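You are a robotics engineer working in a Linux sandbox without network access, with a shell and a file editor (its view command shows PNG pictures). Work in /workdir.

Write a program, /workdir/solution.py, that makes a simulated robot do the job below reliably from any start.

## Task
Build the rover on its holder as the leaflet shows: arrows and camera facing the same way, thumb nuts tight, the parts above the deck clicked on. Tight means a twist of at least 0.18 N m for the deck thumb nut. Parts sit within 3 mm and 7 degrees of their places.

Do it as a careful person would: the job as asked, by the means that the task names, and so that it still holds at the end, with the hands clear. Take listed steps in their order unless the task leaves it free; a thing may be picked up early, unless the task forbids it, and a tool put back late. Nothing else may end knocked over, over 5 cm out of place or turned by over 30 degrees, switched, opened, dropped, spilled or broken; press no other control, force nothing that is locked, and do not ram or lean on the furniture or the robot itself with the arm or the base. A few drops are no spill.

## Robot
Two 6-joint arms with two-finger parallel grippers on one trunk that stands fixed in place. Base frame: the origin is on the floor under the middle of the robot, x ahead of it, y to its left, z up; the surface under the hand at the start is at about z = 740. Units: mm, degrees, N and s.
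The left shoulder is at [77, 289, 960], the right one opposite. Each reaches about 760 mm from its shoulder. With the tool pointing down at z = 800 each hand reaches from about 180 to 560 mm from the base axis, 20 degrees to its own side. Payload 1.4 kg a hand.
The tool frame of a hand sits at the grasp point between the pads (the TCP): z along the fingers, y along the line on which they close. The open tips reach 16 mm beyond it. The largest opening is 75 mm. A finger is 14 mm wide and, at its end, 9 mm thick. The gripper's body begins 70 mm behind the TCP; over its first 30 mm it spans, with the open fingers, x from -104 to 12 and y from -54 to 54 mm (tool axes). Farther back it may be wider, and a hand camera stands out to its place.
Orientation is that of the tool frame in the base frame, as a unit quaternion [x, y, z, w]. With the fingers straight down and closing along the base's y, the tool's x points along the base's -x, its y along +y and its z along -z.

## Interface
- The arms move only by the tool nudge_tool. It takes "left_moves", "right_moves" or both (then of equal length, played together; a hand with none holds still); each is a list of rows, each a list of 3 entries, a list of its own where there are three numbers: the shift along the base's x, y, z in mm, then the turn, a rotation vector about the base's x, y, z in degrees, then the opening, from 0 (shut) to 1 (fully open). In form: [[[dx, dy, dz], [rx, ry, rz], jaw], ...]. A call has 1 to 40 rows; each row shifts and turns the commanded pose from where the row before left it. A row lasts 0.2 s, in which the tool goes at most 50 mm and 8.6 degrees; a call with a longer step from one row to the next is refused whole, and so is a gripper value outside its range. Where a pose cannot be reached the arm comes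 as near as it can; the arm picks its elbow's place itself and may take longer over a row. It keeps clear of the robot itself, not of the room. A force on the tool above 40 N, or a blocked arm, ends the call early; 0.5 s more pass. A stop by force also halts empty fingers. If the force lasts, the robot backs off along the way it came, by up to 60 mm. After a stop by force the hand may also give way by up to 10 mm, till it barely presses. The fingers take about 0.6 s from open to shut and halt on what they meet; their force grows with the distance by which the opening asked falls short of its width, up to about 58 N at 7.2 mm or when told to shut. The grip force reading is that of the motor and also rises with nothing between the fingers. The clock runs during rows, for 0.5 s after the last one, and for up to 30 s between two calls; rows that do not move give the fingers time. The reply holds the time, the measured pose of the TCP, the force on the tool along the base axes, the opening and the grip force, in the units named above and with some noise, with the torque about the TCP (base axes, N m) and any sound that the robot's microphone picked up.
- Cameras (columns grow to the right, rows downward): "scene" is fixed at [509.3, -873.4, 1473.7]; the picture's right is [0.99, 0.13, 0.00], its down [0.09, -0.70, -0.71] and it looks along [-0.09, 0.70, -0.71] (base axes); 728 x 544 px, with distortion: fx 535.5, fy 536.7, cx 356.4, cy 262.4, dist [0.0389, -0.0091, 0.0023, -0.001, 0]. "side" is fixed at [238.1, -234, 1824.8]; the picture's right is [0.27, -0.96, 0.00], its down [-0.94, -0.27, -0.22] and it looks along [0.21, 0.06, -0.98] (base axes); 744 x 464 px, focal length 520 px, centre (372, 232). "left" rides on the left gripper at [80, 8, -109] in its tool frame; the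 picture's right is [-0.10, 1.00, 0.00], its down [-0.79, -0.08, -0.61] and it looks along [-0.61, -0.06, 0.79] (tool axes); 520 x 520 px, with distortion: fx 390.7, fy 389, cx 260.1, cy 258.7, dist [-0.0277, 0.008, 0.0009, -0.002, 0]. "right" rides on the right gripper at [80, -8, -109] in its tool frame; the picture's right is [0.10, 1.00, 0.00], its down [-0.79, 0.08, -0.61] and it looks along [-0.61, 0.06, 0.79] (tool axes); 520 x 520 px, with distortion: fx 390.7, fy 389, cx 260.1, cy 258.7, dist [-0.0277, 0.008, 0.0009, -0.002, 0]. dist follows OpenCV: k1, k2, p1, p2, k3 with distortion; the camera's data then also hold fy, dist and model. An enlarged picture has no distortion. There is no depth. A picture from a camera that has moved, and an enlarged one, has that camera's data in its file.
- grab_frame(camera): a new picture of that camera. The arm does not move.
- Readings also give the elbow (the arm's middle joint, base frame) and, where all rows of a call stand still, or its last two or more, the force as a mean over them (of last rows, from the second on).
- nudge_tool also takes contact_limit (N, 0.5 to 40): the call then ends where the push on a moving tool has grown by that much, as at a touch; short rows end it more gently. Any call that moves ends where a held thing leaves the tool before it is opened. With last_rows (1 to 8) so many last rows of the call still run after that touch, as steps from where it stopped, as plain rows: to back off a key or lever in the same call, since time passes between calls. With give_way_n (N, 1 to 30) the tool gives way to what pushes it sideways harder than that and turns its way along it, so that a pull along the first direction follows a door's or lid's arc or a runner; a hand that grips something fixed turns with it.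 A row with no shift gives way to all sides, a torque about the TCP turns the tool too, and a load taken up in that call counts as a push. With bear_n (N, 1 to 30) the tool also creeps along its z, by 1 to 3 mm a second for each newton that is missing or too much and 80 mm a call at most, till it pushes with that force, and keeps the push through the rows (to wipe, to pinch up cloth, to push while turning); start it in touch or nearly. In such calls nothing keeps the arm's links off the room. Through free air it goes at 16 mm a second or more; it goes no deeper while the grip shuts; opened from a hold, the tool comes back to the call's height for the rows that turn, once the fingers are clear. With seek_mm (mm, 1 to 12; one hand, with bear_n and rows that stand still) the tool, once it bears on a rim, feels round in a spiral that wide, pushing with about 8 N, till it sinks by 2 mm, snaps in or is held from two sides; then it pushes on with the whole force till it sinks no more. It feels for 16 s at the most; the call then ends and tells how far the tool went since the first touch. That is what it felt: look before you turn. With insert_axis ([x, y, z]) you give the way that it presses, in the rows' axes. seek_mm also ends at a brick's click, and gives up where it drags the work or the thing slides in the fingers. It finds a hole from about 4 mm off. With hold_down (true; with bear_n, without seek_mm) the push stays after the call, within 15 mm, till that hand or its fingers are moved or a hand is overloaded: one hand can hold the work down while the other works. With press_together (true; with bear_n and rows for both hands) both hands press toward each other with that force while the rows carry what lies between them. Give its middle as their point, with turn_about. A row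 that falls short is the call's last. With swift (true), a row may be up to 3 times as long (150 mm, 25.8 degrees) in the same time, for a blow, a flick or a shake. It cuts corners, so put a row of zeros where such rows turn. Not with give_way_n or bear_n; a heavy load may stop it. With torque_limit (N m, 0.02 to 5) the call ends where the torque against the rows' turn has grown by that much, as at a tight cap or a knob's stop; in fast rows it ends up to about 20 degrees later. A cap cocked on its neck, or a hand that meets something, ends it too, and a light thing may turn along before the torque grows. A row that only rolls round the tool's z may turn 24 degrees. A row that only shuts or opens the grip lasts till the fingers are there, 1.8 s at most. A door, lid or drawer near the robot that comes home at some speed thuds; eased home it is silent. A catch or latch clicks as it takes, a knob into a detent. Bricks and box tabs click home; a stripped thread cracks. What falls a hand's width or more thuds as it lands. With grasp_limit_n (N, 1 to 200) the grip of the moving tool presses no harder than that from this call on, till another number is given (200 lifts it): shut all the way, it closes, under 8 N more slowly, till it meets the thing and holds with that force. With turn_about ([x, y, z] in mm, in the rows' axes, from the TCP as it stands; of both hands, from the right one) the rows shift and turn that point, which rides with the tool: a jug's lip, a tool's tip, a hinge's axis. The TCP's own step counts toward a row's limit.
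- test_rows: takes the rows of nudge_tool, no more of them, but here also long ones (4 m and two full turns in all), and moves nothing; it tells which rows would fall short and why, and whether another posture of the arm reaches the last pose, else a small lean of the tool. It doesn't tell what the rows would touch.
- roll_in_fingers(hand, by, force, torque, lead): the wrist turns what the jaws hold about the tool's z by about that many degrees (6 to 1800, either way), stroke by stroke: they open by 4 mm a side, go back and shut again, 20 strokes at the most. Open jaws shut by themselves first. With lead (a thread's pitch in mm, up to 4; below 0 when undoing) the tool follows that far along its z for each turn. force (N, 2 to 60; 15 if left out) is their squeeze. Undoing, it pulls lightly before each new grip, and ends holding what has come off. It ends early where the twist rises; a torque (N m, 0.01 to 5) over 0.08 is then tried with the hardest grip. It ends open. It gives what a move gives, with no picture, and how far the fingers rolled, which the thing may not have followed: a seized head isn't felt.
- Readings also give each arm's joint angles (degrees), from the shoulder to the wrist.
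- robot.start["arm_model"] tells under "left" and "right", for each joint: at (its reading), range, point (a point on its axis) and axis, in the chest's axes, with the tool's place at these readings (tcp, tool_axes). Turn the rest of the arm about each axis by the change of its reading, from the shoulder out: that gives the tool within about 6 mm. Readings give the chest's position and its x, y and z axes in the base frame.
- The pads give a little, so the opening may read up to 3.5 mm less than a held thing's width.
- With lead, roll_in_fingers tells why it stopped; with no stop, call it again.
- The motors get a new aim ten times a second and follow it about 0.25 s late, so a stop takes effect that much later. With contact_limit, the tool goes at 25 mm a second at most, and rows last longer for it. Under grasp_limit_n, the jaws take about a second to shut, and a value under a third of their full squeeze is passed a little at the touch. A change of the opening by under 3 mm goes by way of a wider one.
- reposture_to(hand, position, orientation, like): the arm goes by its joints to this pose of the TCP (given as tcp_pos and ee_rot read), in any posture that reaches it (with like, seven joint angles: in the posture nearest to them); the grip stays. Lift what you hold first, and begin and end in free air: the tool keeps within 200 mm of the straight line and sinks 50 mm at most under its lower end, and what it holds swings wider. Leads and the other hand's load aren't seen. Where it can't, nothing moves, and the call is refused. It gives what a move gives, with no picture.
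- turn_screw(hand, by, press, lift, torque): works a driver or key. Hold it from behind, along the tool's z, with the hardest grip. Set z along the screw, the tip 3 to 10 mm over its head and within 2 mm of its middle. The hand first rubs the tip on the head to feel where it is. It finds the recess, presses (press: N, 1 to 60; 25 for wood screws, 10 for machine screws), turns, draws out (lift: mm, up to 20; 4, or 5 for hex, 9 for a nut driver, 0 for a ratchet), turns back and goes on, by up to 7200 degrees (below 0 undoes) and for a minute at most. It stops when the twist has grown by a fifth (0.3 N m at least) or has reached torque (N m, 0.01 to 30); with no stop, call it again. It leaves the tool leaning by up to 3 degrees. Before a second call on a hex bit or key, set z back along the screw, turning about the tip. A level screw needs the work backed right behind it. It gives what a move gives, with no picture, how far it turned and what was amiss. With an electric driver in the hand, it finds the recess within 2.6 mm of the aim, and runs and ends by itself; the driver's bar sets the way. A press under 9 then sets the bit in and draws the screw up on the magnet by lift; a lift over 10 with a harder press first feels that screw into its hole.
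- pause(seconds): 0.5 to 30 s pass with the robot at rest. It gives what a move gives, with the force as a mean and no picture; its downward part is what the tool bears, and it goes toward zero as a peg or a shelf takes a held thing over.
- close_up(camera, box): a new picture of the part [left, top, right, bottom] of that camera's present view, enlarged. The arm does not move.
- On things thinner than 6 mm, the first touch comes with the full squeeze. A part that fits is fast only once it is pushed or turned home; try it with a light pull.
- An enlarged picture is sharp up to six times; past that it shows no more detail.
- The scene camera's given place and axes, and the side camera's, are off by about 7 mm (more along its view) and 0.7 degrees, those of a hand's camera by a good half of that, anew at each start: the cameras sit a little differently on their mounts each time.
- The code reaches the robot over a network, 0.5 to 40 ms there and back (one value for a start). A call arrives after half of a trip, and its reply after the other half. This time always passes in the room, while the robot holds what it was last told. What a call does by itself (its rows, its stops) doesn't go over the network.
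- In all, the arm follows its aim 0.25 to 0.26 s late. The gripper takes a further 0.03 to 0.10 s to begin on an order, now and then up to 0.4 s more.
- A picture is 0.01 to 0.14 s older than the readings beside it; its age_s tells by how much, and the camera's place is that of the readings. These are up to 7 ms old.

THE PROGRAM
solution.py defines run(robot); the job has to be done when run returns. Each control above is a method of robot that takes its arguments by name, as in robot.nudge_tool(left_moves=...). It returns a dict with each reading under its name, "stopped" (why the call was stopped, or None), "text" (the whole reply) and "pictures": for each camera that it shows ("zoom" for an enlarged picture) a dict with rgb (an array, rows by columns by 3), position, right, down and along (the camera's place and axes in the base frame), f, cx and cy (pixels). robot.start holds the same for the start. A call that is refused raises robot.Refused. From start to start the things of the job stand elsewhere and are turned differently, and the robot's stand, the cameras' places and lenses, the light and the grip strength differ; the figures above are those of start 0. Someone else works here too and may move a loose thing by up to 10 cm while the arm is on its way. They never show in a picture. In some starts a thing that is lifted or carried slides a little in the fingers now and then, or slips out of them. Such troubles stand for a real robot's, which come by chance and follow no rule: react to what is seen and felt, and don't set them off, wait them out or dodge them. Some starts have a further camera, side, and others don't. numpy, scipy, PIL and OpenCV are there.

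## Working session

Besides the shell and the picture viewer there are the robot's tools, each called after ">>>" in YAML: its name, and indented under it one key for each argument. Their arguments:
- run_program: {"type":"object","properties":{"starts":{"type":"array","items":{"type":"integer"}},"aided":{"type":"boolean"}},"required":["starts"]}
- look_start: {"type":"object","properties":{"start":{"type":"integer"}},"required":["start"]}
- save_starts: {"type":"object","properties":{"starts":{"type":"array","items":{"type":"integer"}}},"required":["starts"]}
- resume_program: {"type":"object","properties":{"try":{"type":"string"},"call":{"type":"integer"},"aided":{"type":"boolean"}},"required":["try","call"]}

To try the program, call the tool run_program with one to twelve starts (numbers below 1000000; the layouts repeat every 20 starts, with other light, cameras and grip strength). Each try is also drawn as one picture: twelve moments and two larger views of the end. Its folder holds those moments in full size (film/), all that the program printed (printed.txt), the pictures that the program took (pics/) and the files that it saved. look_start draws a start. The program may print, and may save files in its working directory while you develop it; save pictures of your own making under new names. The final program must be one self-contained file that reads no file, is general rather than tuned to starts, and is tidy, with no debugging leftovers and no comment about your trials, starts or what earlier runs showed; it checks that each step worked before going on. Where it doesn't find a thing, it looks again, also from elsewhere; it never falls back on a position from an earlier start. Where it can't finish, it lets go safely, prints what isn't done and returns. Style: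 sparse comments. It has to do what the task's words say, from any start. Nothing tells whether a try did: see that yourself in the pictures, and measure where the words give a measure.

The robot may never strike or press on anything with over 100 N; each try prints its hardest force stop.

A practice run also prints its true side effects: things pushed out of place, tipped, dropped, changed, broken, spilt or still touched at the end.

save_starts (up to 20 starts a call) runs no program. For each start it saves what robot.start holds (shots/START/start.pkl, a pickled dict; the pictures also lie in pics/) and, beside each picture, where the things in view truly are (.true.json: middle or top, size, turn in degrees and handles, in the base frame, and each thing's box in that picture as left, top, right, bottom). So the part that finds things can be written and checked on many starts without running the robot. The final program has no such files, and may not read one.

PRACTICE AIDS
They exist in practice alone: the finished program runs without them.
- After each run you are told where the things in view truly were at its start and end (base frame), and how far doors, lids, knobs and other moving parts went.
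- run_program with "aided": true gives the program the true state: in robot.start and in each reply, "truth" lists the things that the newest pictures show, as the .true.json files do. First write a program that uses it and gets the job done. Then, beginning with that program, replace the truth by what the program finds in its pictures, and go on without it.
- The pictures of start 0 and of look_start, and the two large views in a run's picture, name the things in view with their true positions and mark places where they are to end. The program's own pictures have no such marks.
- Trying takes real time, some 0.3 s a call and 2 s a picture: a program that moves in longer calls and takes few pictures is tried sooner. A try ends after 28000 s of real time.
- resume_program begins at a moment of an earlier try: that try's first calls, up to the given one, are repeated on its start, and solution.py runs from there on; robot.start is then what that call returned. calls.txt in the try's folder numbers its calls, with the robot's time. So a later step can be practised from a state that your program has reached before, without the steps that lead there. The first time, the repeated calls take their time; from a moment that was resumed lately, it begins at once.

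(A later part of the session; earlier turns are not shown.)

```bash
cd /workdir; cat src/40_arm.py; cat src/60_survey.py
```

```text
# ---------------------------------------------------------------- the arms

LOWER = np.array([-148, -88, 24, -88, 2, -118.0])
UPPER = np.array([173, 118, 175, 88, 178, 118.0])
STIFFNESS = np.array([80, 80, 80, 10, 10, 10]) * DEG
FASTEST = np.array([40, 35, 40, 45, 45, 60.0])
LAG = np.array([0.06, 0.06, 0.06, 0.16, 0.16, 0.16])
ROW = 0.2
SPAN = 75.0
FOCAL = 390.0
NO_LOAD = (0.0, np.zeros(3))
TIP = np.array([44.0, 0.0, 166.25])


def chain(side, q):
    """A point on each joint's axis, the axes, and the tool's pose, for joint angles q."""
    q = np.moveaxis(np.asarray(q, float), -1, 0)
    turn = spin(2, side * q[0])
    base = np.broadcast_to([60.0, -300.0 * side, 960.0], turn.shape[:-1])
    shoulder = base + 20 * turn[..., 0]
    elbow = shoulder + 264 * (turn @ spin(1, q[1]))[..., 2]
    wrist = elbow + turn @ spin(1, q[1] + q[2]) @ np.array([-60.0, 0.0, 245.0])
    pitch = turn @ spin(1, q[1] + q[2] + q[3])
    hand = wrist + 74 * pitch[..., 2]
    R = pitch @ spin(0, side * (q[4] - 90)) @ spin(2, side * q[5])
    axes = [side * turn[..., 2]] + [turn[..., 1]] * 3 + [side * pitch[..., 0], side * R[..., 2]]
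    return np.stack([base, shoulder, elbow, wrist, hand, hand], -2), np.stack(axes, -2), pose(hand + R @ TIP, R)


def solve(side, T):
    """Joint angles for the tool's pose; the elbow is left straight where it is out of reach."""
    R = T[..., :3, :3]
    x, y, z = np.moveaxis(T[..., :3, 3] - R @ TIP - [60.0, -300.0 * side, 960.0], -1, 0)
    turn = np.arctan2(y, x) / DEG
    M = spin(2, -turn) @ R
    pitch = wrap(np.arctan2(M[..., 0, 2], M[..., 2, 2]) / DEG - 140) + 140
    M = spin(1, -pitch) @ M
    swing = np.arctan2(-M[..., 1, 2], M[..., 2, 2]) / DEG
    roll = np.arctan2(-M[..., 0, 1], M[..., 0, 0]) / DEG
    r, z = np.hypot(x, y) - 20 - 74 * np.sin(pitch * DEG), z - 74 * np.cos(pitch * DEG)
    upper, fore = 264.0, np.hypot(60, 245)
    bend = np.arccos(np.clip((r * r + z * z - upper ** 2 - fore ** 2) / (2 * upper * fore), -1, 1))
    lift = (np.arctan2(r, z) - np.arctan2(fore * np.sin(bend), upper + fore * np.cos(bend))) / DEG
    elbow = (bend + np.arctan2(60, 245)) / DEG
    return np.stack([side * turn, lift, elbow, pitch - lift - elbow, 90 + side * swing, side * roll], -1)


def leeway(q):
    """Degrees left to the nearest joint's end."""
    return np.minimum(q - LOWER - [0, 0, 1, 0, 0, 0], UPPER - q).min(-1)


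def joint_torques(side, q, force, point):
    """Torques in N m that make up a force at a point of the hand."""
    points, axes, _ = chain(side, q)
    return np.sum(axes * np.cross(np.asarray(point)[..., None, :] - points, force), -1) / 1000


def own_weight(side, q):
    points, axes, T = chain(side, q)
    middles = [(points[..., 1, :] + points[..., 2, :]) / 2, (points[..., 2, :] + points[..., 3, :]) / 2,
               points[..., 3, :], points[..., 4, :], points[..., 4, :] + 70 * T[..., :3, 2]]
    return sum(np.sum(axes * np.cross(middle[..., None, :] - points, -UP), -1) * (np.arange(6) <= k + 1) * mass / 102
               for k, (middle, mass) in enumerate(zip(middles, (1.4, 1.0, 0.45, 0.35, 0.9))))


def friction(side, q):
    """Degrees by which each joint trails its aim; that grows with the joint's load."""
    return [0.33, 0.45, 0.35, 0.5, 0.63, 0.57] + np.abs(own_weight(side, q)) * [0, 0.085, 0.09, 0.3, 0.3, 0]


def camera_pose(picture):
    U, _, V = np.linalg.svd(np.c_[picture['right'], picture['down'], picture['along']])
    return pose(picture['position'], U @ V)


class Errors:
    """How an arm differs from its readings: its stand, its joints' zeros, their flex and slack, its fingers' place."""
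    SPREAD = np.r_[20, 20, 10, 1, 1, 3, 0.01, [1.5] * 2, [3] * 3, 0.001, [0.1] * 2, [0.7] * 2, 0.1,
                   [0.06] * 6, [2] * 3, [0.3] * 3]
    USUAL = np.r_[[0] * 12, 0, 0.1, 0.1, 0.7, 0.3, 0, [-0.1] * 6, [0] * 6]

    def __init__(self, values=USUAL):
        self.values = values
        self.zero, self.flex, self.slack = values[6:24].reshape(3, 6)
        self.stand, self.tip = twist_pose(values[:6]), twist_pose(values[24:])


class Arm:
    """One arm, driven by its joints, with each aim set ahead by what friction and damping hold back."""

    def __init__(self, robot, name):
        self.robot, self.name, self.side = robot, name, 1 if name == 'right' else -1
        self.home = pose([60, -300 * self.side, 960])
        self.errors, self.drift, self.jaw, self.load = Errors(), np.zeros(3), SPAN, NO_LOAD
        self.sound, self.clicks = None, 0
        self.read(robot.start)
        self.aim, self.rows = self.q.copy(), 0
        self.mount = inv(chain(self.side, self.q)[2]) @ camera_pose(robot.start['pictures'][name])
        self.camera, self.wood = self.mount, None

    def read(self, reply):
        p = reply[self.name + '_tcp_pos']
        turned = solve(self.side, pose(p, Rotation.from_quat(reply[self.name + '_ee_rot']).as_matrix()))
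        joints = np.delete(reply[self.name + '_joint angles'], 2)
        self.q = solve(self.side, pose(p, chain(self.side, (turned + joints) / 2)[2][:3, :3]))
        self.overstretched = joints[2] < 18
        self.gap, self.stopped, self.text = reply[self.name + '_finger_gap'], reply.get('stopped'), reply.get('text', '')
        self.force, self.torque = np.array([reply[self.name + '_contact_force'], reply[self.name + '_wrist_torque']])
        self.listen(self.text)

    def listen(self, text):
        """A part snaps as it clicks on, and pops as it comes off again."""
        for sound in re.findall('snap|pop', ' '.join(re.findall('heard.*', text))):
            self.sound, self.clicks = sound, self.clicks + (1 if sound == 'snap' else -1)

    @property
    def clicked(self):
        return self.sound == 'snap'

    def sag(self, q):
        """What must be added to the aims to bear the arm and its load: a weight at a point in the tool's frame."""
        weight, point = self.load
        T = chain(self.side, q)[2]
        torque = joint_torques(self.side, q, weight * UP, T[..., :3, 3] + T[..., :3, :3] @ point)
        return torque / STIFFNESS - 0.02 * own_weight(self.side, q)

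    def strain(self):
        return np.clip((self.aim - self.q - self.sag(self.q)) / friction(self.side, self.q), -1, 1)

    def offsets(self, q, strain, errors):
        return errors.zero + errors.flex * own_weight(self.side, q) + errors.slack * strain

    def tool_at(self, q, strain=0.0, errors=None):
        errors = errors or self.errors
        T = chain(self.side, q + self.offsets(q, strain, errors))[2]
        return shifted(self.home, self.drift) @ errors.stand @ inv(self.home) @ T @ errors.tip

    def rough_joints(self, T):
        back = self.home @ inv(shifted(self.home, self.drift) @ self.errors.stand)
        return solve(self.side, back @ T @ inv(self.errors.tip)) - self.errors.zero

    def joints_for(self, T, strain=0.0):
        q = self.rough_joints(T)
        true = q + self.errors.zero
        return true - self.offsets(true - self.offsets(q, strain, self.errors), strain, self.errors)

    def nearest_joints(self, tools, strain=0.0, margin=(2.5, 9.5, 2.5)):
        """Joint angles for tool poses; where a joint would come too near its end, the tool leans in or out instead."""
        across = unit(np.cross(tools[:, :3, 3] - self.home[:3, 3], UP))
        leans = np.r_[0, np.outer(np.arange(1, 50), [1, -1]).ravel()]
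        turns = Rotation.from_rotvec((leans[:, None, None] * DEG * across).reshape(-1, 3)).as_matrix()
        q = self.joints_for(pose(tools[:, :3, 3], turns.reshape(len(leans), -1, 3, 3) @ tools[:, :3, :3]), strain)
        spare = (np.minimum(q - LOWER, UPPER - q)[..., 1:4] - margin).min(-1)
        best = np.argmax(np.minimum(spare, 0) - 0.01 * np.abs(leans)[:, None], 0)
        return np.clip(q[best, np.arange(len(tools))], LOWER + 1, UPPER - 1)

    @property
    def tool(self):
        return self.tool_at(self.q, self.strain())

    def synchronise(self, q=None):
        """Give the arm an aim outright, so that it is known again; tells whether the arm took it."""
        if q is None:
            self.aim = self.q.copy()
            q = self.q + self.sag(self.q) + self.overstretched * np.array([0, -18, 28, -12, 0, 0])
        q = np.clip(q, LOWER + 0.3, UPPER - 0.3)
        T = chain(self.side, q)[2]
        try:
            self.read(self.robot.reposture_to(hand=self.name, position=T[:3, 3].tolist(), like=np.insert(q, 2, 0).tolist(),
                                              orientation=Rotation.from_matrix(T[:3, :3]).as_quat().tolist()))
        except self.robot.Refused:
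            say('refused reposture')
            return False
        self.aim, self.rows = q, 0
        return True

    def refresh(self, rows=100):
        """The sum of many rows drifts, and a stop of either arm resets both: give the aim outright now and then."""
        if self.rows >= rows:
            self.synchronise(self.aim)

    def send(self, aims, **options):
        """Play joint aims, one for each row, split where a row would be too long; tells whether all were played."""
        path = [self.aim]
        for aim in np.clip(aims, LOWER + 0.3, UPPER - 0.3):
            step = pose_twist(inv(chain(self.side, path[-1])[2]) @ chain(self.side, aim)[2])
            path += list(np.linspace(path[-1], aim, 2 + int(max(norm(step[:3]) / 47, norm(step[3:]) / 8.2)))[1:])
        T = chain(self.side, path)[2]
        shifts = np.diff(T[:, :3, 3], axis=0)
        turns = Rotation.from_matrix(T[1:, :3, :3] @ T[:-1, :3, :3].transpose(0, 2, 1)).as_rotvec() / DEG
        rows = [[s, t, self.jaw / SPAN] for s, t in zip(shifts.tolist(), turns.tolist())]
        for first in range(0, len(rows), 40):
            self.read(self.robot.nudge_tool(**{self.name + '_moves': rows[first:first + 40]}, **options))
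            self.aim = path[min(first + 40, len(rows))]
            self.rows += len(rows[first:first + 40])
            if self.stopped or self.overstretched or 'short by' in self.text:
                stopped = self.stopped or 'out of reach'
                self.synchronise()
                self.stopped = stopped
                return False
        return True

    def follow(self, path, hold=2, extra=0.0, **options):
        """Run through joint angles, one for each row; extra are torques to be added."""
        path = np.vstack([self.q, path])
        steps = np.diff(path, axis=0)
        ways = np.sign(steps) * (np.abs(path - self.q).max(0) > 0.1)
        for k in range(1, len(ways)):
            ways[k] = np.where(np.abs(steps[k]) < 0.01, ways[k - 1], ways[k])
        lead = friction(self.side, path[1:])
        if np.abs(path - self.q).max() < 3:
            lead = np.clip((self.aim - self.q - self.sag(self.q)) * ways, lead, 1.4 * lead)
        aims = path[1:] + self.sag(path[1:]) + lead * ways + extra / STIFFNESS
        aims[:-1] += (steps[1:] + steps[:-1]) / 2 * LAG / ROW
        return self.send(np.vstack([aims] + [aims[-1]] * hold), **options)

    def paced(self, route, speed):
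        """One set of joint angles for each row along a route, easing in and out; speed is in mm a second."""
        route = np.vstack([np.linspace(a, b, 9)[:-1] for a, b in zip([self.q, *route], route)] + [route[-1]])
        T = chain(self.side, route)[2]
        steps = pose_twist(inv(T[:-1]) @ T[1:])
        seconds = np.r_[0, np.cumsum(np.max([norm(steps[:, :3]) / speed, norm(steps[:, 3:]) / min(38, speed / 2.5),
                                             np.max(np.abs(np.diff(route, axis=0)) / FASTEST, 1)], 0))]
        rise, fall = 1 + speed // 90, min(speed / 16, 4)
        k = np.arange(int(seconds[-1] / ROW + (rise + fall) / 2) + 1) + 0.5
        rate = np.minimum(np.minimum((k + 0.3) / rise, k[::-1] / fall), 1)
        at = np.cumsum(rate) / rate.sum() * seconds[-1]
        return np.stack([np.interp(at, seconds, joint) for joint in route.T], 1)

    def go(self, route, speed=180.0, hold=2, **options):
        return self.follow(self.paced(np.atleast_2d(route), speed), hold, **options)

    def glide(self, targets, speed=70.0, hold=2, point=None):
        """Move the tool along straight lines through the poses; for a point's sake, the wrist does the finest turn."""
        tools = [self.tool]
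        for T in targets:
            start, twist = tools[-1], pose_twist(inv(tools[-1]) @ T)
            tools += list(start @ twist_pose(np.linspace(0, 1, 2 + int(norm(twist[:3]) / 12))[1:, None] * twist))
        q = self.joints_for(np.array(tools), self.strain())
        steps = np.diff(q, axis=0)
        strain = np.where(np.abs(steps) > 0.1, np.sign(steps), self.strain())
        q = self.nearest_joints(np.array(tools[1:]), strain, 1.5)
        if point is not None and np.abs(q[:, 0] - self.q[0]).max() < 0.3:
            points, axes, _ = chain(self.side, q[-1])
            J = np.vstack([np.cross(axes, point - points).T * DEG, axes.T]) * np.c_[[3, 3, 3, 1, 1, 3]]
            q += np.outer(self.q[0] - q[:, 0], np.r_[1, np.linalg.lstsq(J[:, 1:], -J[:, 0], rcond=None)[0]])
        return self.go(np.clip(q, LOWER, UPPER), speed, hold)

    def held_off(self, T):
        """Tells whether something kept the tool from a pose; a stretched arm misses by too much to tell."""
        return bool(self.stopped) or self.q[2] > 48 and norm(self.tool[:3, 3] - T[:3, 3]) > 7.5

    def pushing(self, force, point, q):
        """The aims that make a force at a point of the hand, with the joints at q."""
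        ways = np.sign(self.joints_for(shifted(self.tool, 3 * unit(force))) - self.joints_for(self.tool))
        return q + self.sag(q) + friction(self.side, q) * ways + joint_torques(self.side, q, force, point) / STIFFNESS

    def push(self, force, point, q=None, rows=4, hold=2):
        aim = self.pushing(force, point, self.q if q is None else q)
        return self.send(np.vstack([np.linspace(self.aim, aim, rows + 1)[1:]] + [aim] * hold))

    def rub(self, tools, point, force, grip=0.4):
        """Slide through the poses, one for each row, pressing a point of the hand down."""
        q = self.nearest_joints(tools, self.strain(), 1.5)
        along = unit(np.gradient(tools[:, :3, 3], axis=0))
        return self.follow(q, 1, joint_torques(self.side, q, force * (grip * along - UP)[:, None], point))

    def relax(self, force=0.0):
        """Take the strain off the arm, all but a light push downward."""
        push = joint_torques(self.side, self.q, -force * UP, self.tool[:3, 3]) / STIFFNESS
        return self.send(np.linspace(self.aim, self.q + self.sag(self.q) + push, 5 if force else 3)[1:])

    def set_jaw(self, *widths):
        for width in widths:
            self.jaw = float(np.clip(width, 0, SPAN))
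            self.send([self.aim])

    def snap(self, point=None, radius=None):
        """A picture, enlarged round a point if one is given, taken once the arm is still."""
        box = [0, 0, 520, 520]
        if point is not None:
            x, y, z = apply(inv(self.tool @ self.camera), point)
            half = np.clip(FOCAL * radius / max(z, 1), 44, 260)
            middle = np.clip(np.array([x, y]) * FOCAL / max(z, 1) + 260, half, 520 - half)
            box = np.r_[middle - half, middle + half].round().astype(int).tolist()
        for _ in range(3):
            reply = self.robot.close_up(camera=self.name, box=box)
            self.listen(reply['text'])
            picture = reply['pictures']['zoom']
            if norm(picture['position'] - (chain(self.side, self.q)[2] @ self.mount)[:3, 3]) < 2.8:
                break
            say('moving', picture['position'] - (chain(self.side, self.q)[2] @ self.mount)[:3, 3])
            self.read(self.robot.pause(seconds=0.5))
        return picture

    def vantages(self, point, distance, slants=(10, 25, 40), rolls=(-40, 0, 40), rise=10):
        """Joint angles from which the camera sees a point just beyond the fingertips."""
        way, slant, roll = (g.ravel() for g in np.meshgrid(np.arange(0, 360, 20.0), slants, rolls))
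        sight = spin(2, way) @ spin(1, -slant) @ np.array([[0, 1, 0], [1, 0, 0], [0, 0, -1.0]]) @ spin(2, roll)
        q = self.joints_for(pose(point - distance * sight[..., 2], sight @ spin(0, -rise)) @ inv(self.camera))
        return q[leeway(q) > 3]

    def calibrate(self, sightings):
        """Fit the errors to sightings: (q, strain, a thing's pose from the camera, its true pose)."""
        q, strain, seen, true = (np.array(column) for column in zip(*sightings))

        def misfit(values):
            off = pose_twist(inv(true) @ self.tool_at(q, strain, Errors(values)) @ self.camera @ seen)
            return np.r_[(off / [0.5, 0.5, 0.6, 0.25, 0.25, 0.15]).ravel(), (values - Errors.USUAL) / Errors.SPREAD]

        result = least_squares(misfit, self.errors.values, x_scale=Errors.SPREAD, loss='soft_l1', f_scale=2.0, max_nfev=12)
        self.errors = Errors(result.x)
        return result.fun[:6 * len(q)].reshape(-1, 6)


# ---------------------------------------------------------------- looking over the table

PARK = np.array([-30, 5, 100, 75, 90, -30.0])


class Unfinished(Exception):
    pass


def stance(arm, turn, reach, height, slant):
    place = pose([60, -300 * arm.side, 0]) @ flat(0, 0, 0, arm.side * turn)
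    return solve(arm.side, place @ pose((reach, 0, height), spin(1, 180 - slant)))


def spread(choices, count, first):
    """Some joint angles that differ widely, in an order that makes short moves."""
    weights = np.array([1, 1, 1, 1.5, 1.5, 0.7])
    chosen = [choices[np.argmin(norm((choices - first) * weights))]]
    while len(chosen) < count:
        chosen.append(choices[np.argmax(np.min([norm((choices - q) * weights) for q in chosen], 0))])
    ordered = [chosen.pop(0)]
    while chosen:
        ordered.append(chosen.pop(int(np.argmin([norm((q - ordered[-1]) * weights) for q in chosen]))))
    return ordered


class Shot:
    """A picture kept with the arm's readings, so that it can be placed again once the arm is better known."""

    def __init__(self, arm, point=None, radius=None):
        self.arm, self.picture = arm, arm.snap(point, radius)
        self.q, self.strain, self.gap = arm.q.copy(), arm.strain(), round(arm.gap)

    def view(self):
        tool = self.arm.tool_at(self.q, self.strain)
        return View(self.picture, tool @ self.arm.camera, self.arm.wood, [(hand_shape(self.gap), tool)])


class Surveyor:
    """Finds the things, and how the arms differ from their readings."""

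    def __init__(self, robot):
        self.arms, self.world = [Arm(robot, 'left'), Arm(robot, 'right')], World()
        self.active = self.chassis = self.held = self.hold = self.sure_hold = None
        self.fitted, self.dropped = {}, set()

    def use(self, arm):
        if self.active not in (None, arm):
            self.travel(self.active, PARK)
            arm.refresh(0)
        self.active = arm

    def travel(self, arm, q):
        self.use(arm)
        arm.refresh()
        q = np.clip(q, LOWER + [1, 1, 3, 1, 1, 1], UPPER - 1)
        way, arm.drift = route(self.world, arm, q, self.held, self.hold), np.zeros(3)
        return arm.go(way, 150 if self.held else 200, hold=3)

    def sweep(self, arm, shift=0.0):
        """Pictures along a near arc and then a far one, which stays over the table that the near one showed."""
        shots, first = [], -38 if arm.side > 0 else -12
        for turn in np.linspace(first, 45, 3) + shift:
            self.travel(arm, stance(arm, turn, 270, 1015, 0))
            shots.append(Shot(arm))
        if arm.wood is None:
            arm.wood = wood_hue([shot.picture for shot in shots])
            self.find_fingers(shots[0])
        table = ConvexHull(np.vstack([GRID[Map([shot.view() for shot in shots]).table], CHEST[:, :2], [[300, 300], [300, -300]]]))
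        for turn in np.linspace(50, first, 4 if arm.side > 0 else 3) + shift:
            for reach in (380, 320, 260):
                q = stance(arm, turn, reach, 1060, 20)
                if (apply(arm.tool_at(q), BODY.points)[:, :2] @ table.equations[:, :2].T + table.equations[:, 2]).max() < 15:
                    break
            self.travel(arm, q)
            shots.append(Shot(arm))
        return shots

    @staticmethod
    def find_fingers(shot):
        arm, hand = shot.arm, hand_shape(shot.gap)
        view, nominal = View(shot.picture, np.eye(4), arm.wood), inv(arm.mount)
        T = slide(view, Shape(hand.solids[:4]), [nominal], 10, level=False)[0]
        fit = refine(view, hand, T, information(T, 4, 0.25, about=arm.mount[:3, 3]), nominal)
        if fit.found > 0.6:
            arm.camera = inv(fit.T)

    def roomy(self, arm, choices, least=14):
        """Those of the joint angles at which hand and arm are well clear of everything."""
        points = self.world.points(np.array([400, 0, 800]), 1000, 12)
        tools = arm.tool_at(choices)
        room = np.minimum(hand_room(tools, SPAN, points, points), link_room(arm, choices, points))
        return choices[room > least]

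    def calibrate(self, arm):
        """Look at the chassis from several sides; its first sighting fixes the frame for both arms."""
        centre = self.chassis.T[:3, 3]
        choices = np.vstack([arm.vantages(centre, distance, rise=5) for distance in (260, 320)])
        choices = self.roomy(arm, choices[arm.tool_at(choices)[:, 2, 3] > TABLE + 160])
        sightings, shots = [], []
        for count in (6, 5):
            for q in spread(choices, count, arm.q) if len(choices) and len(sightings) < 5 else ():
                self.travel(arm, q)
                shot = Shot(arm, centre, 150 if sightings else 170)
                shots.append(shot)
                view, T = shot.view(), self.chassis.T
                poses = [T @ flat(0, 0, 0, yaw) for yaw in (-6, -3, 0, 3, 6)]
                T = slide(view, CHASSIS.shape, poses, 45, level=False)[0]
                fit = refine(view, CHASSIS.shape, T, information(T, 10, 3), reaches=(14, 10, 8, 6, 4, 3, 2.5))
                if fit.found > 0.38 and fit.seen > 0.4:
                    sightings.append((shot.q, shot.strain, inv(view.T) @ fit.T, self.chassis.T))
                    arm.calibrate(sightings)
                    self.chassis.T = self.chassis.T @ inv(fit.T) @ by_arrow(view, CHASSIS, fit.T)
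        if len(sightings) < 3:
            raise Unfinished(f'the {arm.name} camera could not make out the chassis')
        return shots

    def survey(self):
        for arm in self.arms:
            arm.synchronise()
            arm.go(PARK)
        shots = []
        for shift in (0, -14, 10):
            shots += [shot for arm in self.arms for shot in self.sweep(arm, shift)]
            self.chassis = self.world.find_plate([shot.view() for shot in shots], CHASSIS)
            if self.chassis:
                break
        else:
            raise Unfinished('the chassis was not found')
        self.chassis.T = flat(*self.chassis.T[:2, 3], CHASSIS_TOP, yaw_of(self.chassis.T))
        self.world.find_plate([shot.view() for shot in shots], DECK)
        self.world.chart([shot.view() for shot in shots])
        for arm in self.arms[::-1]:
            shots += self.calibrate(arm)
        self.take_stock([shot.view() for shot in shots])

    def take_stock(self, views):
        world = self.world
        world.things, world.doubts = [t for t in world.things if not t.loose and t.kind is not REST], []
        if not any(t.kind is DECK for t in world.things):
            world.find_plate(views, DECK)
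        world.chart(views)
        world.notice(views)
        world.find_rest(views)
```

```bash
cd /workdir; cat src/25_parts.py | sed -n 1,149p; grep -h "closed" runs/04[246]*/say.txt | awk '{print $3}' | sort -n | uniq -c | awk '{printf "%s:%s ", $2,$1}'
```

```text
# ---------------------------------------------------------------- the kit

X_AXIS, Y_AXIS = np.eye(3)[:2]
Z_TO_Y = pose(R=spin(0, -90))
PLATE = 4.0
CHASSIS_TOP = TABLE + 30
STUDS = [spin(2, way)[:, 0] * 87 for way in (270, 30, 150)]
STUD_TOP = 53.3
DECK_TOP = 44.0
MAST_PEG, BUTTON_PEG = (0, -4), (49.7, -22.3)
PINS = [(i * 22, 52 + j * 14) for i in (-1, 1) for j in (-1, 1)]


def plate(colour, arrow, thickness):
    """The six-sided plate of chassis and deck, its top at z = 0, its arrow pointing along -y."""
    rim = []
    for k in range(6):
        sides = spin(2, [90 + 60 * k, 150 + 60 * k])[:, :2, 0]
        corner = np.linalg.solve(sides, np.roll([95, 103], k) - 6.2)
        rim += list(corner + 6.2 * spin(2, np.linspace(90, 150, 4) + 60 * k)[:, :2, 0])
    return [Solid([[x, y, z] for x, y in rim for z in (0, -thickness)], colour),
            Mark([[-11, -arrow, 0.1], [11, -arrow, 0.1], [0, -arrow - 20, 0.1]], 'yellow')]


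def pocket(T, hx, hy, height):
    walls = []
    for k, (a, b) in enumerate([(hx, hy), (hy, hx)] * 2):
        section = ((b, 0), (b + 2.65, 0), (b + 2.65, height), (b + 1.4, height), (b, height - 2.1))
        wall = Solid([[x, y, z] for x in (-a - 2.65, a + 2.65) for y, z in section], 'blue')
        walls.append(wall.moved(T @ flat(0, 0, 0, 90 * k)))
    return walls


def peg(half, z0, z1, colour, at=(0, 0)):
    return Solid(np.vstack([square(half, half, z0, at), square(half, half, z1 - 2.4, at),
                            square(half - 1.2, half - 1.2, z1, at)]), colour)


def drive_pieces():
    def axle(y):
        return pose((-11, y, 12.45)) @ Z_TO_Y

    roller = lathe([(2.9, -8.5), (4.5, -3), (4.5, 3), (2.9, 8.5)], 'black', edges='outline', n=10)
    roller = roller.moved(pose((23.15, 0, 0), spin(0, 90)))
    spoke = block(4.7, 2.7, -2.9, 2.9, 'white', (20.7, 0), edges='outline')
    pieces = [block(22.4, 17.4, 0, 24.7, 'black', round_=1.5),
              lathe([(3.7, 17.4), (3.7, 27.8)], 'yellow', edges='walls', n=12).moved(axle(0)),
              lathe([(18.45, 27.8), (18.45, 46.9)], 'white', n=24).moved(axle(0))]
    for k in range(12):
        row = axle(32.9 if k % 2 else 42.9) @ flat(0, 0, 0, 30 * k)
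        pieces += [roller.moved(row), spoke.moved(row @ flat(0, 0, 0, 30))]
    return pieces


def finger(side, gap):
    levels = ((15.4, -7.3, 2.75, 0.2, 2.5), (-11.2, -28.4, 7.6, 0.7, 4), (-58.5, -78, 27.1, 5.3, 10))
    cuts = [[[x, side * (gap / 2 + y), z] for x, y in ((6.8, 0), (6.8, front), (back, inner), (back, outer))]
            for z, back, front, inner, outer in levels]
    return [Solid(cuts[k] + cuts[k + 1], 'black', 'walls') for k in (0, 1)]


@functools.lru_cache(maxsize=None)
def hand_shape(gap):
    """What a hand's camera sees of that hand."""
    body = block(58, max(54, gap / 2 + 27), -100, -55, 'black', (-46, 0), edges='none')
    return Shape(finger(-1, gap) + finger(1, gap) + [body])


FINGER = Shape([Solid([[x, y, z] for z, back, thickness in ((16, -7, 9), (-58.5, -78, 27))
                       for x in (back, 7) for y in (0, thickness)], 'black')])
BODY = Shape([block(58, 54, -100, -58, 'black', (-46, 0)), lathe([(38, -100), (38, -205)], 'black', (-44, 0), n=8),
              block(40, 14, -116, -100, 'black', (25, 0)),
              block(11, 19, -22, 3, 'black').moved(pose((80, 0, -109), spin(1, -37.6)))])


class Kind:
    """A sort of thing: its shape, its ways down at rest (the easiest to right first), and turns that leave it same or alike."""

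    def __init__(self, name, pieces, downs=(-UP,), period=360, alike=0, two_ended=False):
        self.name, self.shape, self.period, self.alike = name, Shape(pieces), period, alike
        self.colour = pieces[0].colour
        self.downs = unit(downs)
        self.twins = pose(R=spin(2, np.arange(0, 360, period or 15)))
        if two_ended:
            self.twins = np.vstack([self.twins, self.twins @ pose(2 * self.shape.centre, spin(0, 180))])

    def posture(self, T):
        """The number of the way down that is nearest to a pose."""
        return int(np.argmax(((T @ self.twins)[:, 2, :3] @ -self.downs.T).max(0)))

    def resting(self, down, x=0.0, y=0.0, yaw=0.0):
        """Its pose with its middle over a place on the table."""
        lean = np.cross(down, -UP)
        axis = unit(lean) if norm(lean) > 1e-6 else X_AXIS
        R = spin(2, yaw) @ Rotation.from_rotvec(axis * angle(down, -UP) * DEG).as_matrix()
        middle = R @ self.shape.centre
        return pose((x - middle[0], y - middle[1], TABLE - (self.shape.points @ R[2]).min()), R)


CHASSIS = Kind('chassis', plate('blue', 48, 5) + pocket(flat(0, -3.9, 0), 34, 17, 8) +
               [wall for k in range(3) for wall in pocket(flat(0, 0, 0, 120 * k) @ flat(0, 72.2, 0), 23.2, 18.3, 7.6)] +
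               [lathe([(3, 0), (3, STUD_TOP - 3), (2.2, STUD_TOP)], 'steel', at[:2], n=16) for at in STUDS] +
               [Mark(ring(3.5, 0, (x, 30)), 'any') for x in (-52.5, 52.5)], alike=60)
DECK = Kind('deck', plate('white', 40, PLATE) + [Mark(ring(3.5, 0, at[:2]), 'any') for at in STUDS] +
            [peg(8, 0, 23, 'white', MAST_PEG), peg(4.5, 0, 10, 'white', BUTTON_PEG)] +
            [lathe([(3.55, 0), (3.55, 4)], 'yellow', at, n=16) for at in PINS] +
            [lathe([(1.6, 4), (1.6, 9.5), (0.9, 11)], 'yellow', at, n=12) for at in PINS], alike=60)
BATTERY = Kind('battery', [block(33, 16, 0, 24, 'green', round_=2.4), Mark(square(25.3, 11.2, 24.05), 'white')],
               (-UP, Y_AXIS, X_AXIS, UP), 180)
DRIVE = Kind('wheel drive', drive_pieces(),
             ((0, -0.33, -0.94), -Y_AXIS, (0.99, 0.1, 0), (-0.94, -0.33, 0), (0, -0.33, 0.94), Y_AXIS))
SPACER = Kind('spacer', [lathe([(8, 0), (8, 40)], 'yellow'), Mark(ring(3.55, 40), 'any'), Mark(ring(3.55, 0), 'any', -UP)],
              (-UP, X_AXIS), 0, two_ended=True)
NUT = Kind('thumb nut', [lathe([(13.6, 3.1), (13.6, 13.65), (12.85, 14.4)], 'black', edges='outline'),
                         lathe([(8, 0), (8, 3.1)], 'black', edges='none', n=12),
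                         Mark(ring(4.75, 14.45), 'yellow'), Mark(ring(3.05, 14.45), 'any')], (-UP, X_AXIS, UP), 0)
BUTTON = Kind('stop button', [lathe([(14.6, 0), (14.6, 15.9)], 'yellow'),
                              lathe([(15.3, 20.3), (15.3, 26.1), (12.9, 28.3), (6.1, 30.1), (1, 30.5)], 'red', edges='outline')],
              (-UP, X_AXIS, UP), 0)
BOARD = Kind('driver board', [block(28, 20, 0, 1.4, 'green'), block(9.7, 10, 1.4, 17.9, 'steel')] +
             [block(4, 7, 1.4, 7.7, 'white', (x, 0)) for x in (-22.1, 22.1)] +
             [block(11.3, 2, 1.4, 2.7, 'black', (0, y)) for y in (-15.5, 15.5)] +
             [Mark(ring(2.07, 1.4, (x, y - 52), 16), 'any') for x, y in PINS],
             (-UP, (0, 0.86, 0.52), UP), 180)
MAST = Kind('mast', [block(17, 17, 0, 30, 'grey', round_=2.9), block(8, 8, 28, 86.2, 'grey', round_=1.3),
                     peg(4.5, 86.2, 95.2, 'grey')], (-UP, X_AXIS, (0.98, 0, 0.19)), 90)
CAMERA = Kind('camera', [block(12.6, 12.6, 0, 16.8, 'black', round_=2), block(17, 8, 16.8, 46, 'black', (0, 2.4), 2),
                         lathe([(7, -13.5), (7, -5.6)], 'black', n=20).moved(pose((0, 0, 31.6)) @ Z_TO_Y)],
              (-UP, X_AXIS, -X_AXIS, -Y_AXIS, (0, 1, 0.07), UP), alike=180)
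REST = Kind('wheel rest', [block(115, 20, 0, 20, 'wood')], period=180)
KIT = {BATTERY: 1, DRIVE: 3, SPACER: 3, NUT: 3, BUTTON: 1, BOARD: 1, MAST: 1, CAMERA: 1}
WEIGHTS = {BATTERY: 1.0, DRIVE: 0.9, DECK: 1.2, MAST: 0.4, CAMERA: 0.3}

# Where each part can be pinched: the point, the axis along which the fingers close, the width, and a cost.
PINCHES = {
    BATTERY: [((0, 0, 18), Y_AXIS, 32, 0), ((0, 0, 12), Y_AXIS, 32, 0.1), ((0, 0, 18), X_AXIS, 66, 1.5),
              ((0, 0, 12), UP, 24, 0.2)],
    DRIVE: [((0, 7, 17.5), X_AXIS, 44.8, 0), ((0, -3, 17.5), X_AXIS, 44.8, 0.3), ((-11, 14.8, 17.5), Y_AXIS, 64.5, 0.7),
            ((-11, 37.9, 14), X_AXIS, 55, 1.0), ((4, 5, 12.35), UP, 24.7, 0.2)],
    SPACER: [((0, 0, 29), Y_AXIS, 16, 0), ((0, 0, 20), Y_AXIS, 16, 0.15), ((0, 0, 35), Y_AXIS, 16, 0.5)],
    DECK: [((*MAST_PEG, 11.5), X_AXIS, 16, 0), ((*MAST_PEG, 11.5), Y_AXIS, 16, 0)],
    NUT: [((0, 0, 10.5), Y_AXIS, 27.5, 0), ((0, 0, 4.5), Y_AXIS, 27.5, 0.6)],
    BUTTON: [((0, 0, 11), Y_AXIS, 29.6, 0), ((0, 0, 16), Y_AXIS, 29.6, 0.4), ((0, 0, 25), Y_AXIS, 30, 1.2)],
    BOARD: [((0, 0, 12.5), Y_AXIS, 20, 0), ((0, 0, 15), Y_AXIS, 20, 0.3), ((0, 0, 14), X_AXIS, 19.4, 0.4)],
    MAST: [((0, 0, 66), Y_AXIS, 16, 0), ((0, 0, 50), Y_AXIS, 16, 0.1), ((0, 0, 20), Y_AXIS, 34, 0.3)],
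    CAMERA: [((0, 2.4, 30), X_AXIS, 34, 0), ((0, -1.5, 31.6), Y_AXIS, 23.9, 0.5)],
}


-29.80:1 -27.50:1 -2.60:1 -2.50:2 -2.40:6 -2.30:9 -2.20:15 -2.10:14 -2.00:18 -1.90:15 -1.80:21 -1.70:32 -1.60:37 -1.50:50 -1.40:34 -1.30:32 -1.20:39 -1.10:48 -1.00:56 -0.90:42 -0.80:42 -0.70:31 -0.60:28 -0.50:19 -0.40:8 -0.30:7 -0.20:8 -0.10:3 0.00:4 0.10:3 0.20:4 0.30:2 0.40:2 0.50:2 0.60:2 0.70:1 0.90:7 1.00:2 1.10:4 1.20:1 7.80:1 8.20:1 8.60:1 9.20:1 9.60:1 9.70:1 
```

```bash
cd /workdir; cat src/35_table.py; sed -n 150,256p src/30_fit.py; cat dev/calls.py
```

```text
# ---------------------------------------------------------------- what lies on the table

CELL = 3.0
GRID = np.stack(np.meshgrid(np.arange(120, 900, CELL), np.arange(-880, 620, CELL), indexing='ij'), -1)
SHOULDERS = np.array([[60, 300], [60, -300]])
IN_REACH = norm(GRID[:, :, None] - SHOULDERS).min(-1) < 800


def disc(radius):
    return cv2.getStructuringElement(cv2.MORPH_ELLIPSE, (2 * int(radius / CELL) + 1,) * 2)


def regions(mask, least):
    """The connected parts of a map that cover at least so many mm2, the largest first."""
    _, labels, stats, _ = cv2.connectedComponentsWithStats(mask.astype(np.uint8))
    return [labels == k for k in np.argsort(-stats[:, 4]) if k and stats[k, 4] * CELL ** 2 >= least]


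def on_map(layer, xy):
    index = np.clip(np.round((np.asarray(xy)[..., :2] - GRID[0, 0]) / CELL), 0, np.array(layer.shape) - 1).astype(int)
    return layer[index[..., 0], index[..., 1]]


class Map:
    """The colours that the views show on a level plane, leaving out what the known (shape, pose) pairs cover."""

    def __init__(self, views, known=(), z=TABLE):
        X = np.concatenate([GRID, np.full(GRID.shape[:2] + (1,), z)], -1)
        self.count = np.zeros(GRID.shape[:2], np.float32)
        total = np.zeros((len(COLOURS),) + GRID.shape[:2], np.float32)
        self.bare = np.zeros(GRID.shape[:2], bool)
        for view in views:
            uv = view.project(X)
            use = view.inside(uv, 2) & (norm(X - view.T[:3, 3]) < 2.2 * (view.T[2, 3] - z))
            u, v = uv[use].round().astype(int).T
            shown = ~(view.cover(view.blockers, 8) | view.cover(known, int(4 * view.f[0] / (view.T[2, 3] - z))))[v, u]
            use[use] = shown
            shares = view.shares()[:, v[shown], u[shown]]
            total[:, use] += shares
            self.count[use] += 1
            self.bare[use] |= shares[0] > 0.6
        self.share = dict(zip(COLOURS, total / np.maximum(self.count, 1)))
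        wood = cv2.morphologyEx(self.bare.astype(np.uint8), cv2.MORPH_OPEN, disc(12))
        self.table = np.zeros_like(wood)
        if wood.any():
            cv2.fillConvexPoly(self.table, cv2.convexHull(cv2.findNonZero(wood)), 1)
        self.table = self.table > 0
        self.covered = (self.count > 0) & ~self.bare & (cv2.erode(self.table.astype(np.uint8), disc(6)) > 0)

    def plates(self, colour):
        """The likeliest middles of a plate of this colour, the best first."""
        share = np.where(self.count > 0, 2 * self.share[colour] * self.table - 1, 0).astype(np.float32)
        inner, outer = (cv2.filter2D(share, -1, disc(r).astype(np.float32)) for r in (95, 135))
        score = (inner - 0.8 * (outer - inner).clip(0)) / disc(95).sum() * IN_REACH
        places = []
        while score.max() > 0.05 and len(places) < 3:
            places.append(GRID[np.unravel_index(np.argmax(score), score.shape)])
            score[norm(GRID - places[-1]) < 120] = 0
        return places

    def fixtures(self):
        """The large things that aren't parts, such as the leaflet."""
        whole = cv2.morphologyEx(self.covered.astype(np.uint8), cv2.MORPH_CLOSE, disc(6))
        core = cv2.morphologyEx(whole, cv2.MORPH_OPEN, disc(42))
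        return (cv2.morphologyEx(whole, cv2.MORPH_OPEN, disc(9)) & cv2.dilate(core, disc(30))) > 0

    def gaps(self):
        """The unexplained strips that are longer than any part, such as the gap between two tables."""
        strips = np.zeros_like(self.covered)
        for patch in regions(cv2.morphologyEx(self.covered.astype(np.uint8), cv2.MORPH_CLOSE, disc(9)), 1500):
            breadth, length = np.sqrt(12 * np.linalg.eigvalsh(np.cov(GRID[patch].T)))
            strips |= patch & (length > 130) & (breadth < 0.3 * length)
        return strips

    def spots(self, within):
        """The middles of the small unexplained patches, each with its area and the colours seen there."""
        odd = (self.count > 0) & (self.share['wood'] + self.share['blue'] < 0.55) & within & IN_REACH
        odd = odd.astype(np.uint8)
        odd = cv2.morphologyEx(cv2.morphologyEx(odd, cv2.MORPH_CLOSE, disc(3)), cv2.MORPH_OPEN, disc(3))
        return [(GRID[patch].mean(0), patch.sum() * CELL ** 2, {c: self.share[c][patch].mean() for c in COLOURS})
                for patch in regions(odd, 110)]


def best_views(views, point, radius, taken=()):
    """The views that show the surroundings of a point, the clearest first."""
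    X = point + np.vstack([ring(radius, 0, n=8), ring(radius / 2, radius / 2, n=4)])
    marks = [np.mean(v.inside(v.project(X), 3) & ~v.hidden(X, taken, 3)) for v in views]
    worth = [m ** 4 / norm(v.T[:3, 3] - point) for m, v in zip(marks, views)]
    return [views[k] for k in np.argsort(worth)[::-1] if marks[k] > 0.3]


def clearance(kind, T):
    return apply(T, kind.shape.points)[:, 2].min() - TABLE


def lying(kind, T):
    """What is known of a thing's pose from its lying on the table."""
    loose = kind is DRIVE or T[2, 2] < 0.99 or kind is not CHASSIS and clearance(kind, T) > 12
    return information(T, (8, 8, 6 if loose else 1.2), (10, 10, 12) if loose else (1, 1, 12), about=kind.shape.centre)


def postures(kind, place, fallen, floor):
    """Lists of poses in which a thing may lie at a place, the likeliest list first."""
    def turned(down, lift=0.0):
        period = kind.period if abs(down[2]) == 1 else 360
        yaws = np.arange(0, period or 1, 6 if kind.shape.radius > 80 else 15)
        return [shifted(kind.resting(unit(down), *place[:2], yaw), (floor - TABLE + lift) * UP) for yaw in yaws]

    yield turned(kind.downs[0], CHASSIS_TOP - 5 - TABLE if kind is CHASSIS else 0)
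    if kind is DRIVE:
        yield [T for x in (-0.5, 0, 0.5) for y in (-0.65, -0.3, 0.05) for T in turned([x, y, -1.01], 3)]
    if fallen:
        yield from map(turned, kind.downs[1:])


def search(view, kind, place, span, taken=(), fallen=False, floor=TABLE):
    """The best Fit of a thing of this kind that lies within span mm of a place."""
    best = None
    for poses in postures(kind, place, fallen, floor):
        fits = [settle(view, kind, T, taken) for T in slide(view, kind.shape, poses, span, taken)[:2 + len(poses) // 70]]
        fit = max(fits, key=lambda fit: fit.score)
        if best is None or fit.score > best.score + (0.1 if fit.T[2, 2] < 0.6 < best.T[2, 2] else 0):
            best = fit
        if kind is DRIVE and (best.score < 0.2 or best.score > 0.72) and not fallen:
            break
    return right_way_round(view, kind, best, taken)


def right_way_round(view, kind, fit, taken):
    """The best of the Fits that a thing which looks much alike from several sides allows."""
    turns = range(kind.alike, 360, kind.alike) if kind.alike else ()
    fit = max([fit] + [settle(view, kind, fit.T @ flat(0, 0, 0, yaw), taken) for yaw in turns], key=lambda f: f.score)
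    return settle(view, kind, by_arrow(view, kind, fit.T), taken) if kind in (CHASSIS, DECK) else fit


def by_arrow(view, kind, T):
    """A plate's pose, turned by sixths until its arrow is where the view shows yellow."""
    corners = kind.shape.pieces[1].points
    poses = T @ pose(R=spin(2, np.arange(0, 360, 60)))
    uv = view.project(apply(poses, (corners + 2 * corners.mean(0)) / 3).reshape(-1, 3))
    yellow = (pick_pixels(view, view.shares(), COLOURS.index('yellow'), uv) * view.inside(uv)).reshape(6, -1).mean(1)
    return poses[np.argmax(yellow)] if yellow.max() > yellow[0] + 0.5 else T


def grounded(kind, T):
    """The pose moved onto the table, unless it seems to lie on something else."""
    drop = clearance(kind, T)
    return T if drop > (0 if kind is DRIVE else 9) else shifted(T, -drop * UP)


def settle(view, kind, T, taken=()):
    first = np.clip(0.12 * kind.shape.radius * view.scale(T[:3, 3]), 5, 16)
    return refine(view, kind.shape, T, lying(kind, T), blockers=taken, reaches=np.geomspace(first, 2.5, 6))


def gain(fit):
    return fit.area * (2 * fit.match - 1) * fit.found


def convincing(fit):
    return fit.found > 0.55 and fit.match > 0.66 and fit.seen > (0.28 if fit.found > 0.7 and fit.match > 0.8 else 0.45)


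def confirming(fit):
    """Less will do for a thing that is already known to be there."""
    return fit.found > 0.5 and fit.match > (0.48 if fit.found > 0.6 else 0.6) and fit.seen > (0.12 if fit.found > 0.68 else 0.35)



def find_edges(view, uv, normal, colours, reach):
    """The offset along each normal to the likeliest edge within reach, and how clear that edge is."""
    step = max(0.5, reach / 12)
    blur = 0.8 if step < 1.2 else 1.6
    s = np.arange(-int((reach + 2) / step), int((reach + 2) / step) + 1) * step
    line = uv[:, None] + s[:, None] * normal[:, None]
    side = normal[:, None, ::-1] * [1, -1]
    tones = view.tones(blur)
    g = norm(sum(look_up(tones, line + k * side + normal[:, None] * blur) -
                 look_up(tones, line + k * side - normal[:, None] * blur) for k in (-2, 0, 2)) / 3)
    peak = np.zeros_like(g, bool)
    peak[:, 1:-1] = (g[:, 1:-1] >= g[:, :-2]) & (g[:, 1:-1] > g[:, 2:])
    within = pick_pixels(view, view.shares(), colours[:, None], line - 2 * normal[:, None])
    clear = g * g / (g * g + 0.012) * peak * view.inside(line, 1) * (0.3 + 0.7 * within)
    best = np.argmax(clear * np.sqrt(g) * np.exp(-(s / reach) ** 2), 1).clip(1, len(s) - 2)
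    a, b, c = (g[np.arange(len(g)), best + k] for k in (-1, 0, 1))
    fine = np.clip((a - c) / np.minimum(2 * (a - 2 * b + c), -1e-6), -0.5, 0.5)
    return s[best] + fine * step, clear[np.arange(len(g)), best]


def pixel_slopes(view, T, X, normal):
    """How the points move along their normals as the pose twists (in its own axes)."""
    M = inv(view.T) @ T
    C = apply(M, X)
    n = normal * view.f
    d = (np.c_[n, -np.sum(n * C[:, :2], 1) / C[:, 2]] / C[:, 2:]) @ M[:3, :3]
    return np.c_[d, np.cross(X, d) * DEG]


def information(T, shift, turn, axes=np.eye(3), about=(0, 0, 0)):
    """Prior on a twist of T, from the spreads of its shift (of the point about) and its turn along the given axes."""
    R = axes.T @ T[:3, :3]
    A = np.block([[R, R @ np.cross(np.asarray(about, float), np.eye(3)) * DEG], [np.zeros((3, 3)), R]])
    A = A / np.r_[np.broadcast_to(shift, 3), np.broadcast_to(turn, 3)][:, None]
    return A.T @ A


class Fit:
    """A fitted pose, and the shares of its edges found, its colours matched and its faces seen."""

    def __init__(self, view, shape, T, blockers=(), found=0.0):
        self.T, self.found = T, found
        X, colours, area = face_points(view, shape, T)
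        uv = view.project(X)
        shown = area * (view.inside(uv) & ~view.hidden(X, blockers))
        self.area = shown.sum()
        self.seen = self.area / max(area.sum(), 1)
        self.match = shown @ pick_pixels(view, view.shares(), colours, uv) / max(self.area, 1)
        self.wooden = shown @ pick_pixels(view, view.shares(), 0, uv) / max(self.area, 1)
        self.score = self.found * self.match


def refine(view, shape, T, prior, centre=None, blockers=(), reaches=(8, 5, 4, 3, 2.5), count=300):
    """Pull the shape's edges onto those in the view; prior is the information on a twist away from centre."""
    centre = T if centre is None else centre
    for reach in reaches:
        X, uv, normal, colours = edge_points(view, shape, T, count, blockers)
        if len(X) < 8:
            return Fit(view, shape, T, blockers)
        offset, clear = find_edges(view, uv, normal, colours, reach)
        J = pixel_slopes(view, T, X, normal)
        away, step = pose_twist(inv(centre) @ T), np.zeros(6)
        for width in np.array([1, 0.6, 0.4, 0.3]) * reach + 0.3:
            w = clear * min(1, 40 / len(X)) / (1 + ((offset - J @ step) / width) ** 2) ** 2 / (0.4 + 0.08 * reach) ** 2
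            step = np.linalg.solve(J.T @ (J * w[:, None]) + prior, J.T @ (w * offset) - prior @ away)
        T = T @ twist_pose(step)
    near = np.abs(offset - J @ step) < np.clip(0.4 * view.scale(T[:3, 3]), 1.0, 2.0)
    return Fit(view, shape, T, blockers, np.mean(np.minimum(2 * clear, 1) * near))


def slide(view, shape, poses, span, taken=(), level=True):
    """Shift each pose by up to span mm to where colours and edges suit best; gives the poses, the best first."""
    scale = view.scale(apply(poses[0], shape.centre))
    step = int(np.clip(max(span * scale / 16, shape.radius * scale / 50), 1, 8))
    n = max(1, int(span * scale / step))
    g = np.arange(-n, n + 1) * step
    blank = view.cover(view.blockers + list(taken))[::step, ::step]

    def windows(maps, unknown):
        maps = np.pad(np.where(blank, np.float32(unknown), maps[:, ::step, ::step]),
                      [(0, 0)] + [(2 * n + 1, 2 * n + 1)] * 2, constant_values=unknown)
        return np.lib.stride_tricks.sliding_window_view(maps, (2 * n + 1,) * 2, (1, 2))

    def gather(maps, which, uv, weights):
        u, v = np.clip(np.round(uv / step).astype(int) + n + 1, 0, np.array(maps.shape[2:0:-1]) - 1).T
        return np.einsum('i,ijk->jk', (weights / weights.sum()).astype(np.float32), maps[which, v, u])

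    shares, edges = windows(view.shares(), 0.45), windows(view.contrast(min(2 * step, 8)), 0.1)
    bare = View(dict(rgb=view.rgb, f=view.f[0], fy=view.f[1], cx=view.c[0] + 0.5, cy=view.c[1] + 0.5), view.T, view.wood)
    results = []
    for T in poses:
        X, colours, area = face_points(view, shape, T, 7)
        _, uv, normal, _ = edge_points(bare, shape, T, 100, margin=-span * scale)
        if len(uv) < 8 or not len(X):
            continue
        which = np.round(np.arctan2(normal[:, 1], normal[:, 0]) * 8 / np.pi).astype(int) % 8
        score = gather(edges, which, uv, np.ones(len(uv))) + gather(shares, colours, view.project(X), area)
        score *= 1 - 0.03 * (g[:, None] ** 2 + g ** 2) / (span * scale) ** 2
        j, i = np.unravel_index(np.argmax(score), score.shape)
        middle = apply(T, shape.centre)
        across = view.T[:3, :3] @ [g[i], g[j], 0] / view.scale(middle)
        moved = view.at_height(view.project(middle + across), middle[2]) - middle if level else across
        results.append((score[j, i], shifted(T, moved)))
    return [T for _, T in sorted(results, key=lambda r: -r[0])] or list(poses)


from harness import *
run,a,b=sys.argv[1],int(sys.argv[2]),int(sys.argv[3])
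if '_' not in run: run=sorted(d for d in os.listdir('runs') if d.endswith('_start'+run))[-1]
for n,k,kw,r in load(f'runs/{run}/calls.pkl'):
    if a<=n<=b and 'left_tcp_pos' in r and k!='close_up':
        s='left' if 'left_moves' in kw or kw.get('hand')=='left' else 'right'
        rows=kw.get(s+'_moves',[])
        print(n,k,s,len(rows),np.sum([x[0] for x in rows],0).round(1) if rows else '',r['time'],r[s+'_tcp_pos'],np.delete(r[s+'_joint angles'],2),r[s+'_contact_force'],r[s+'_finger_gap'],heard(r['text'])[:150])
```

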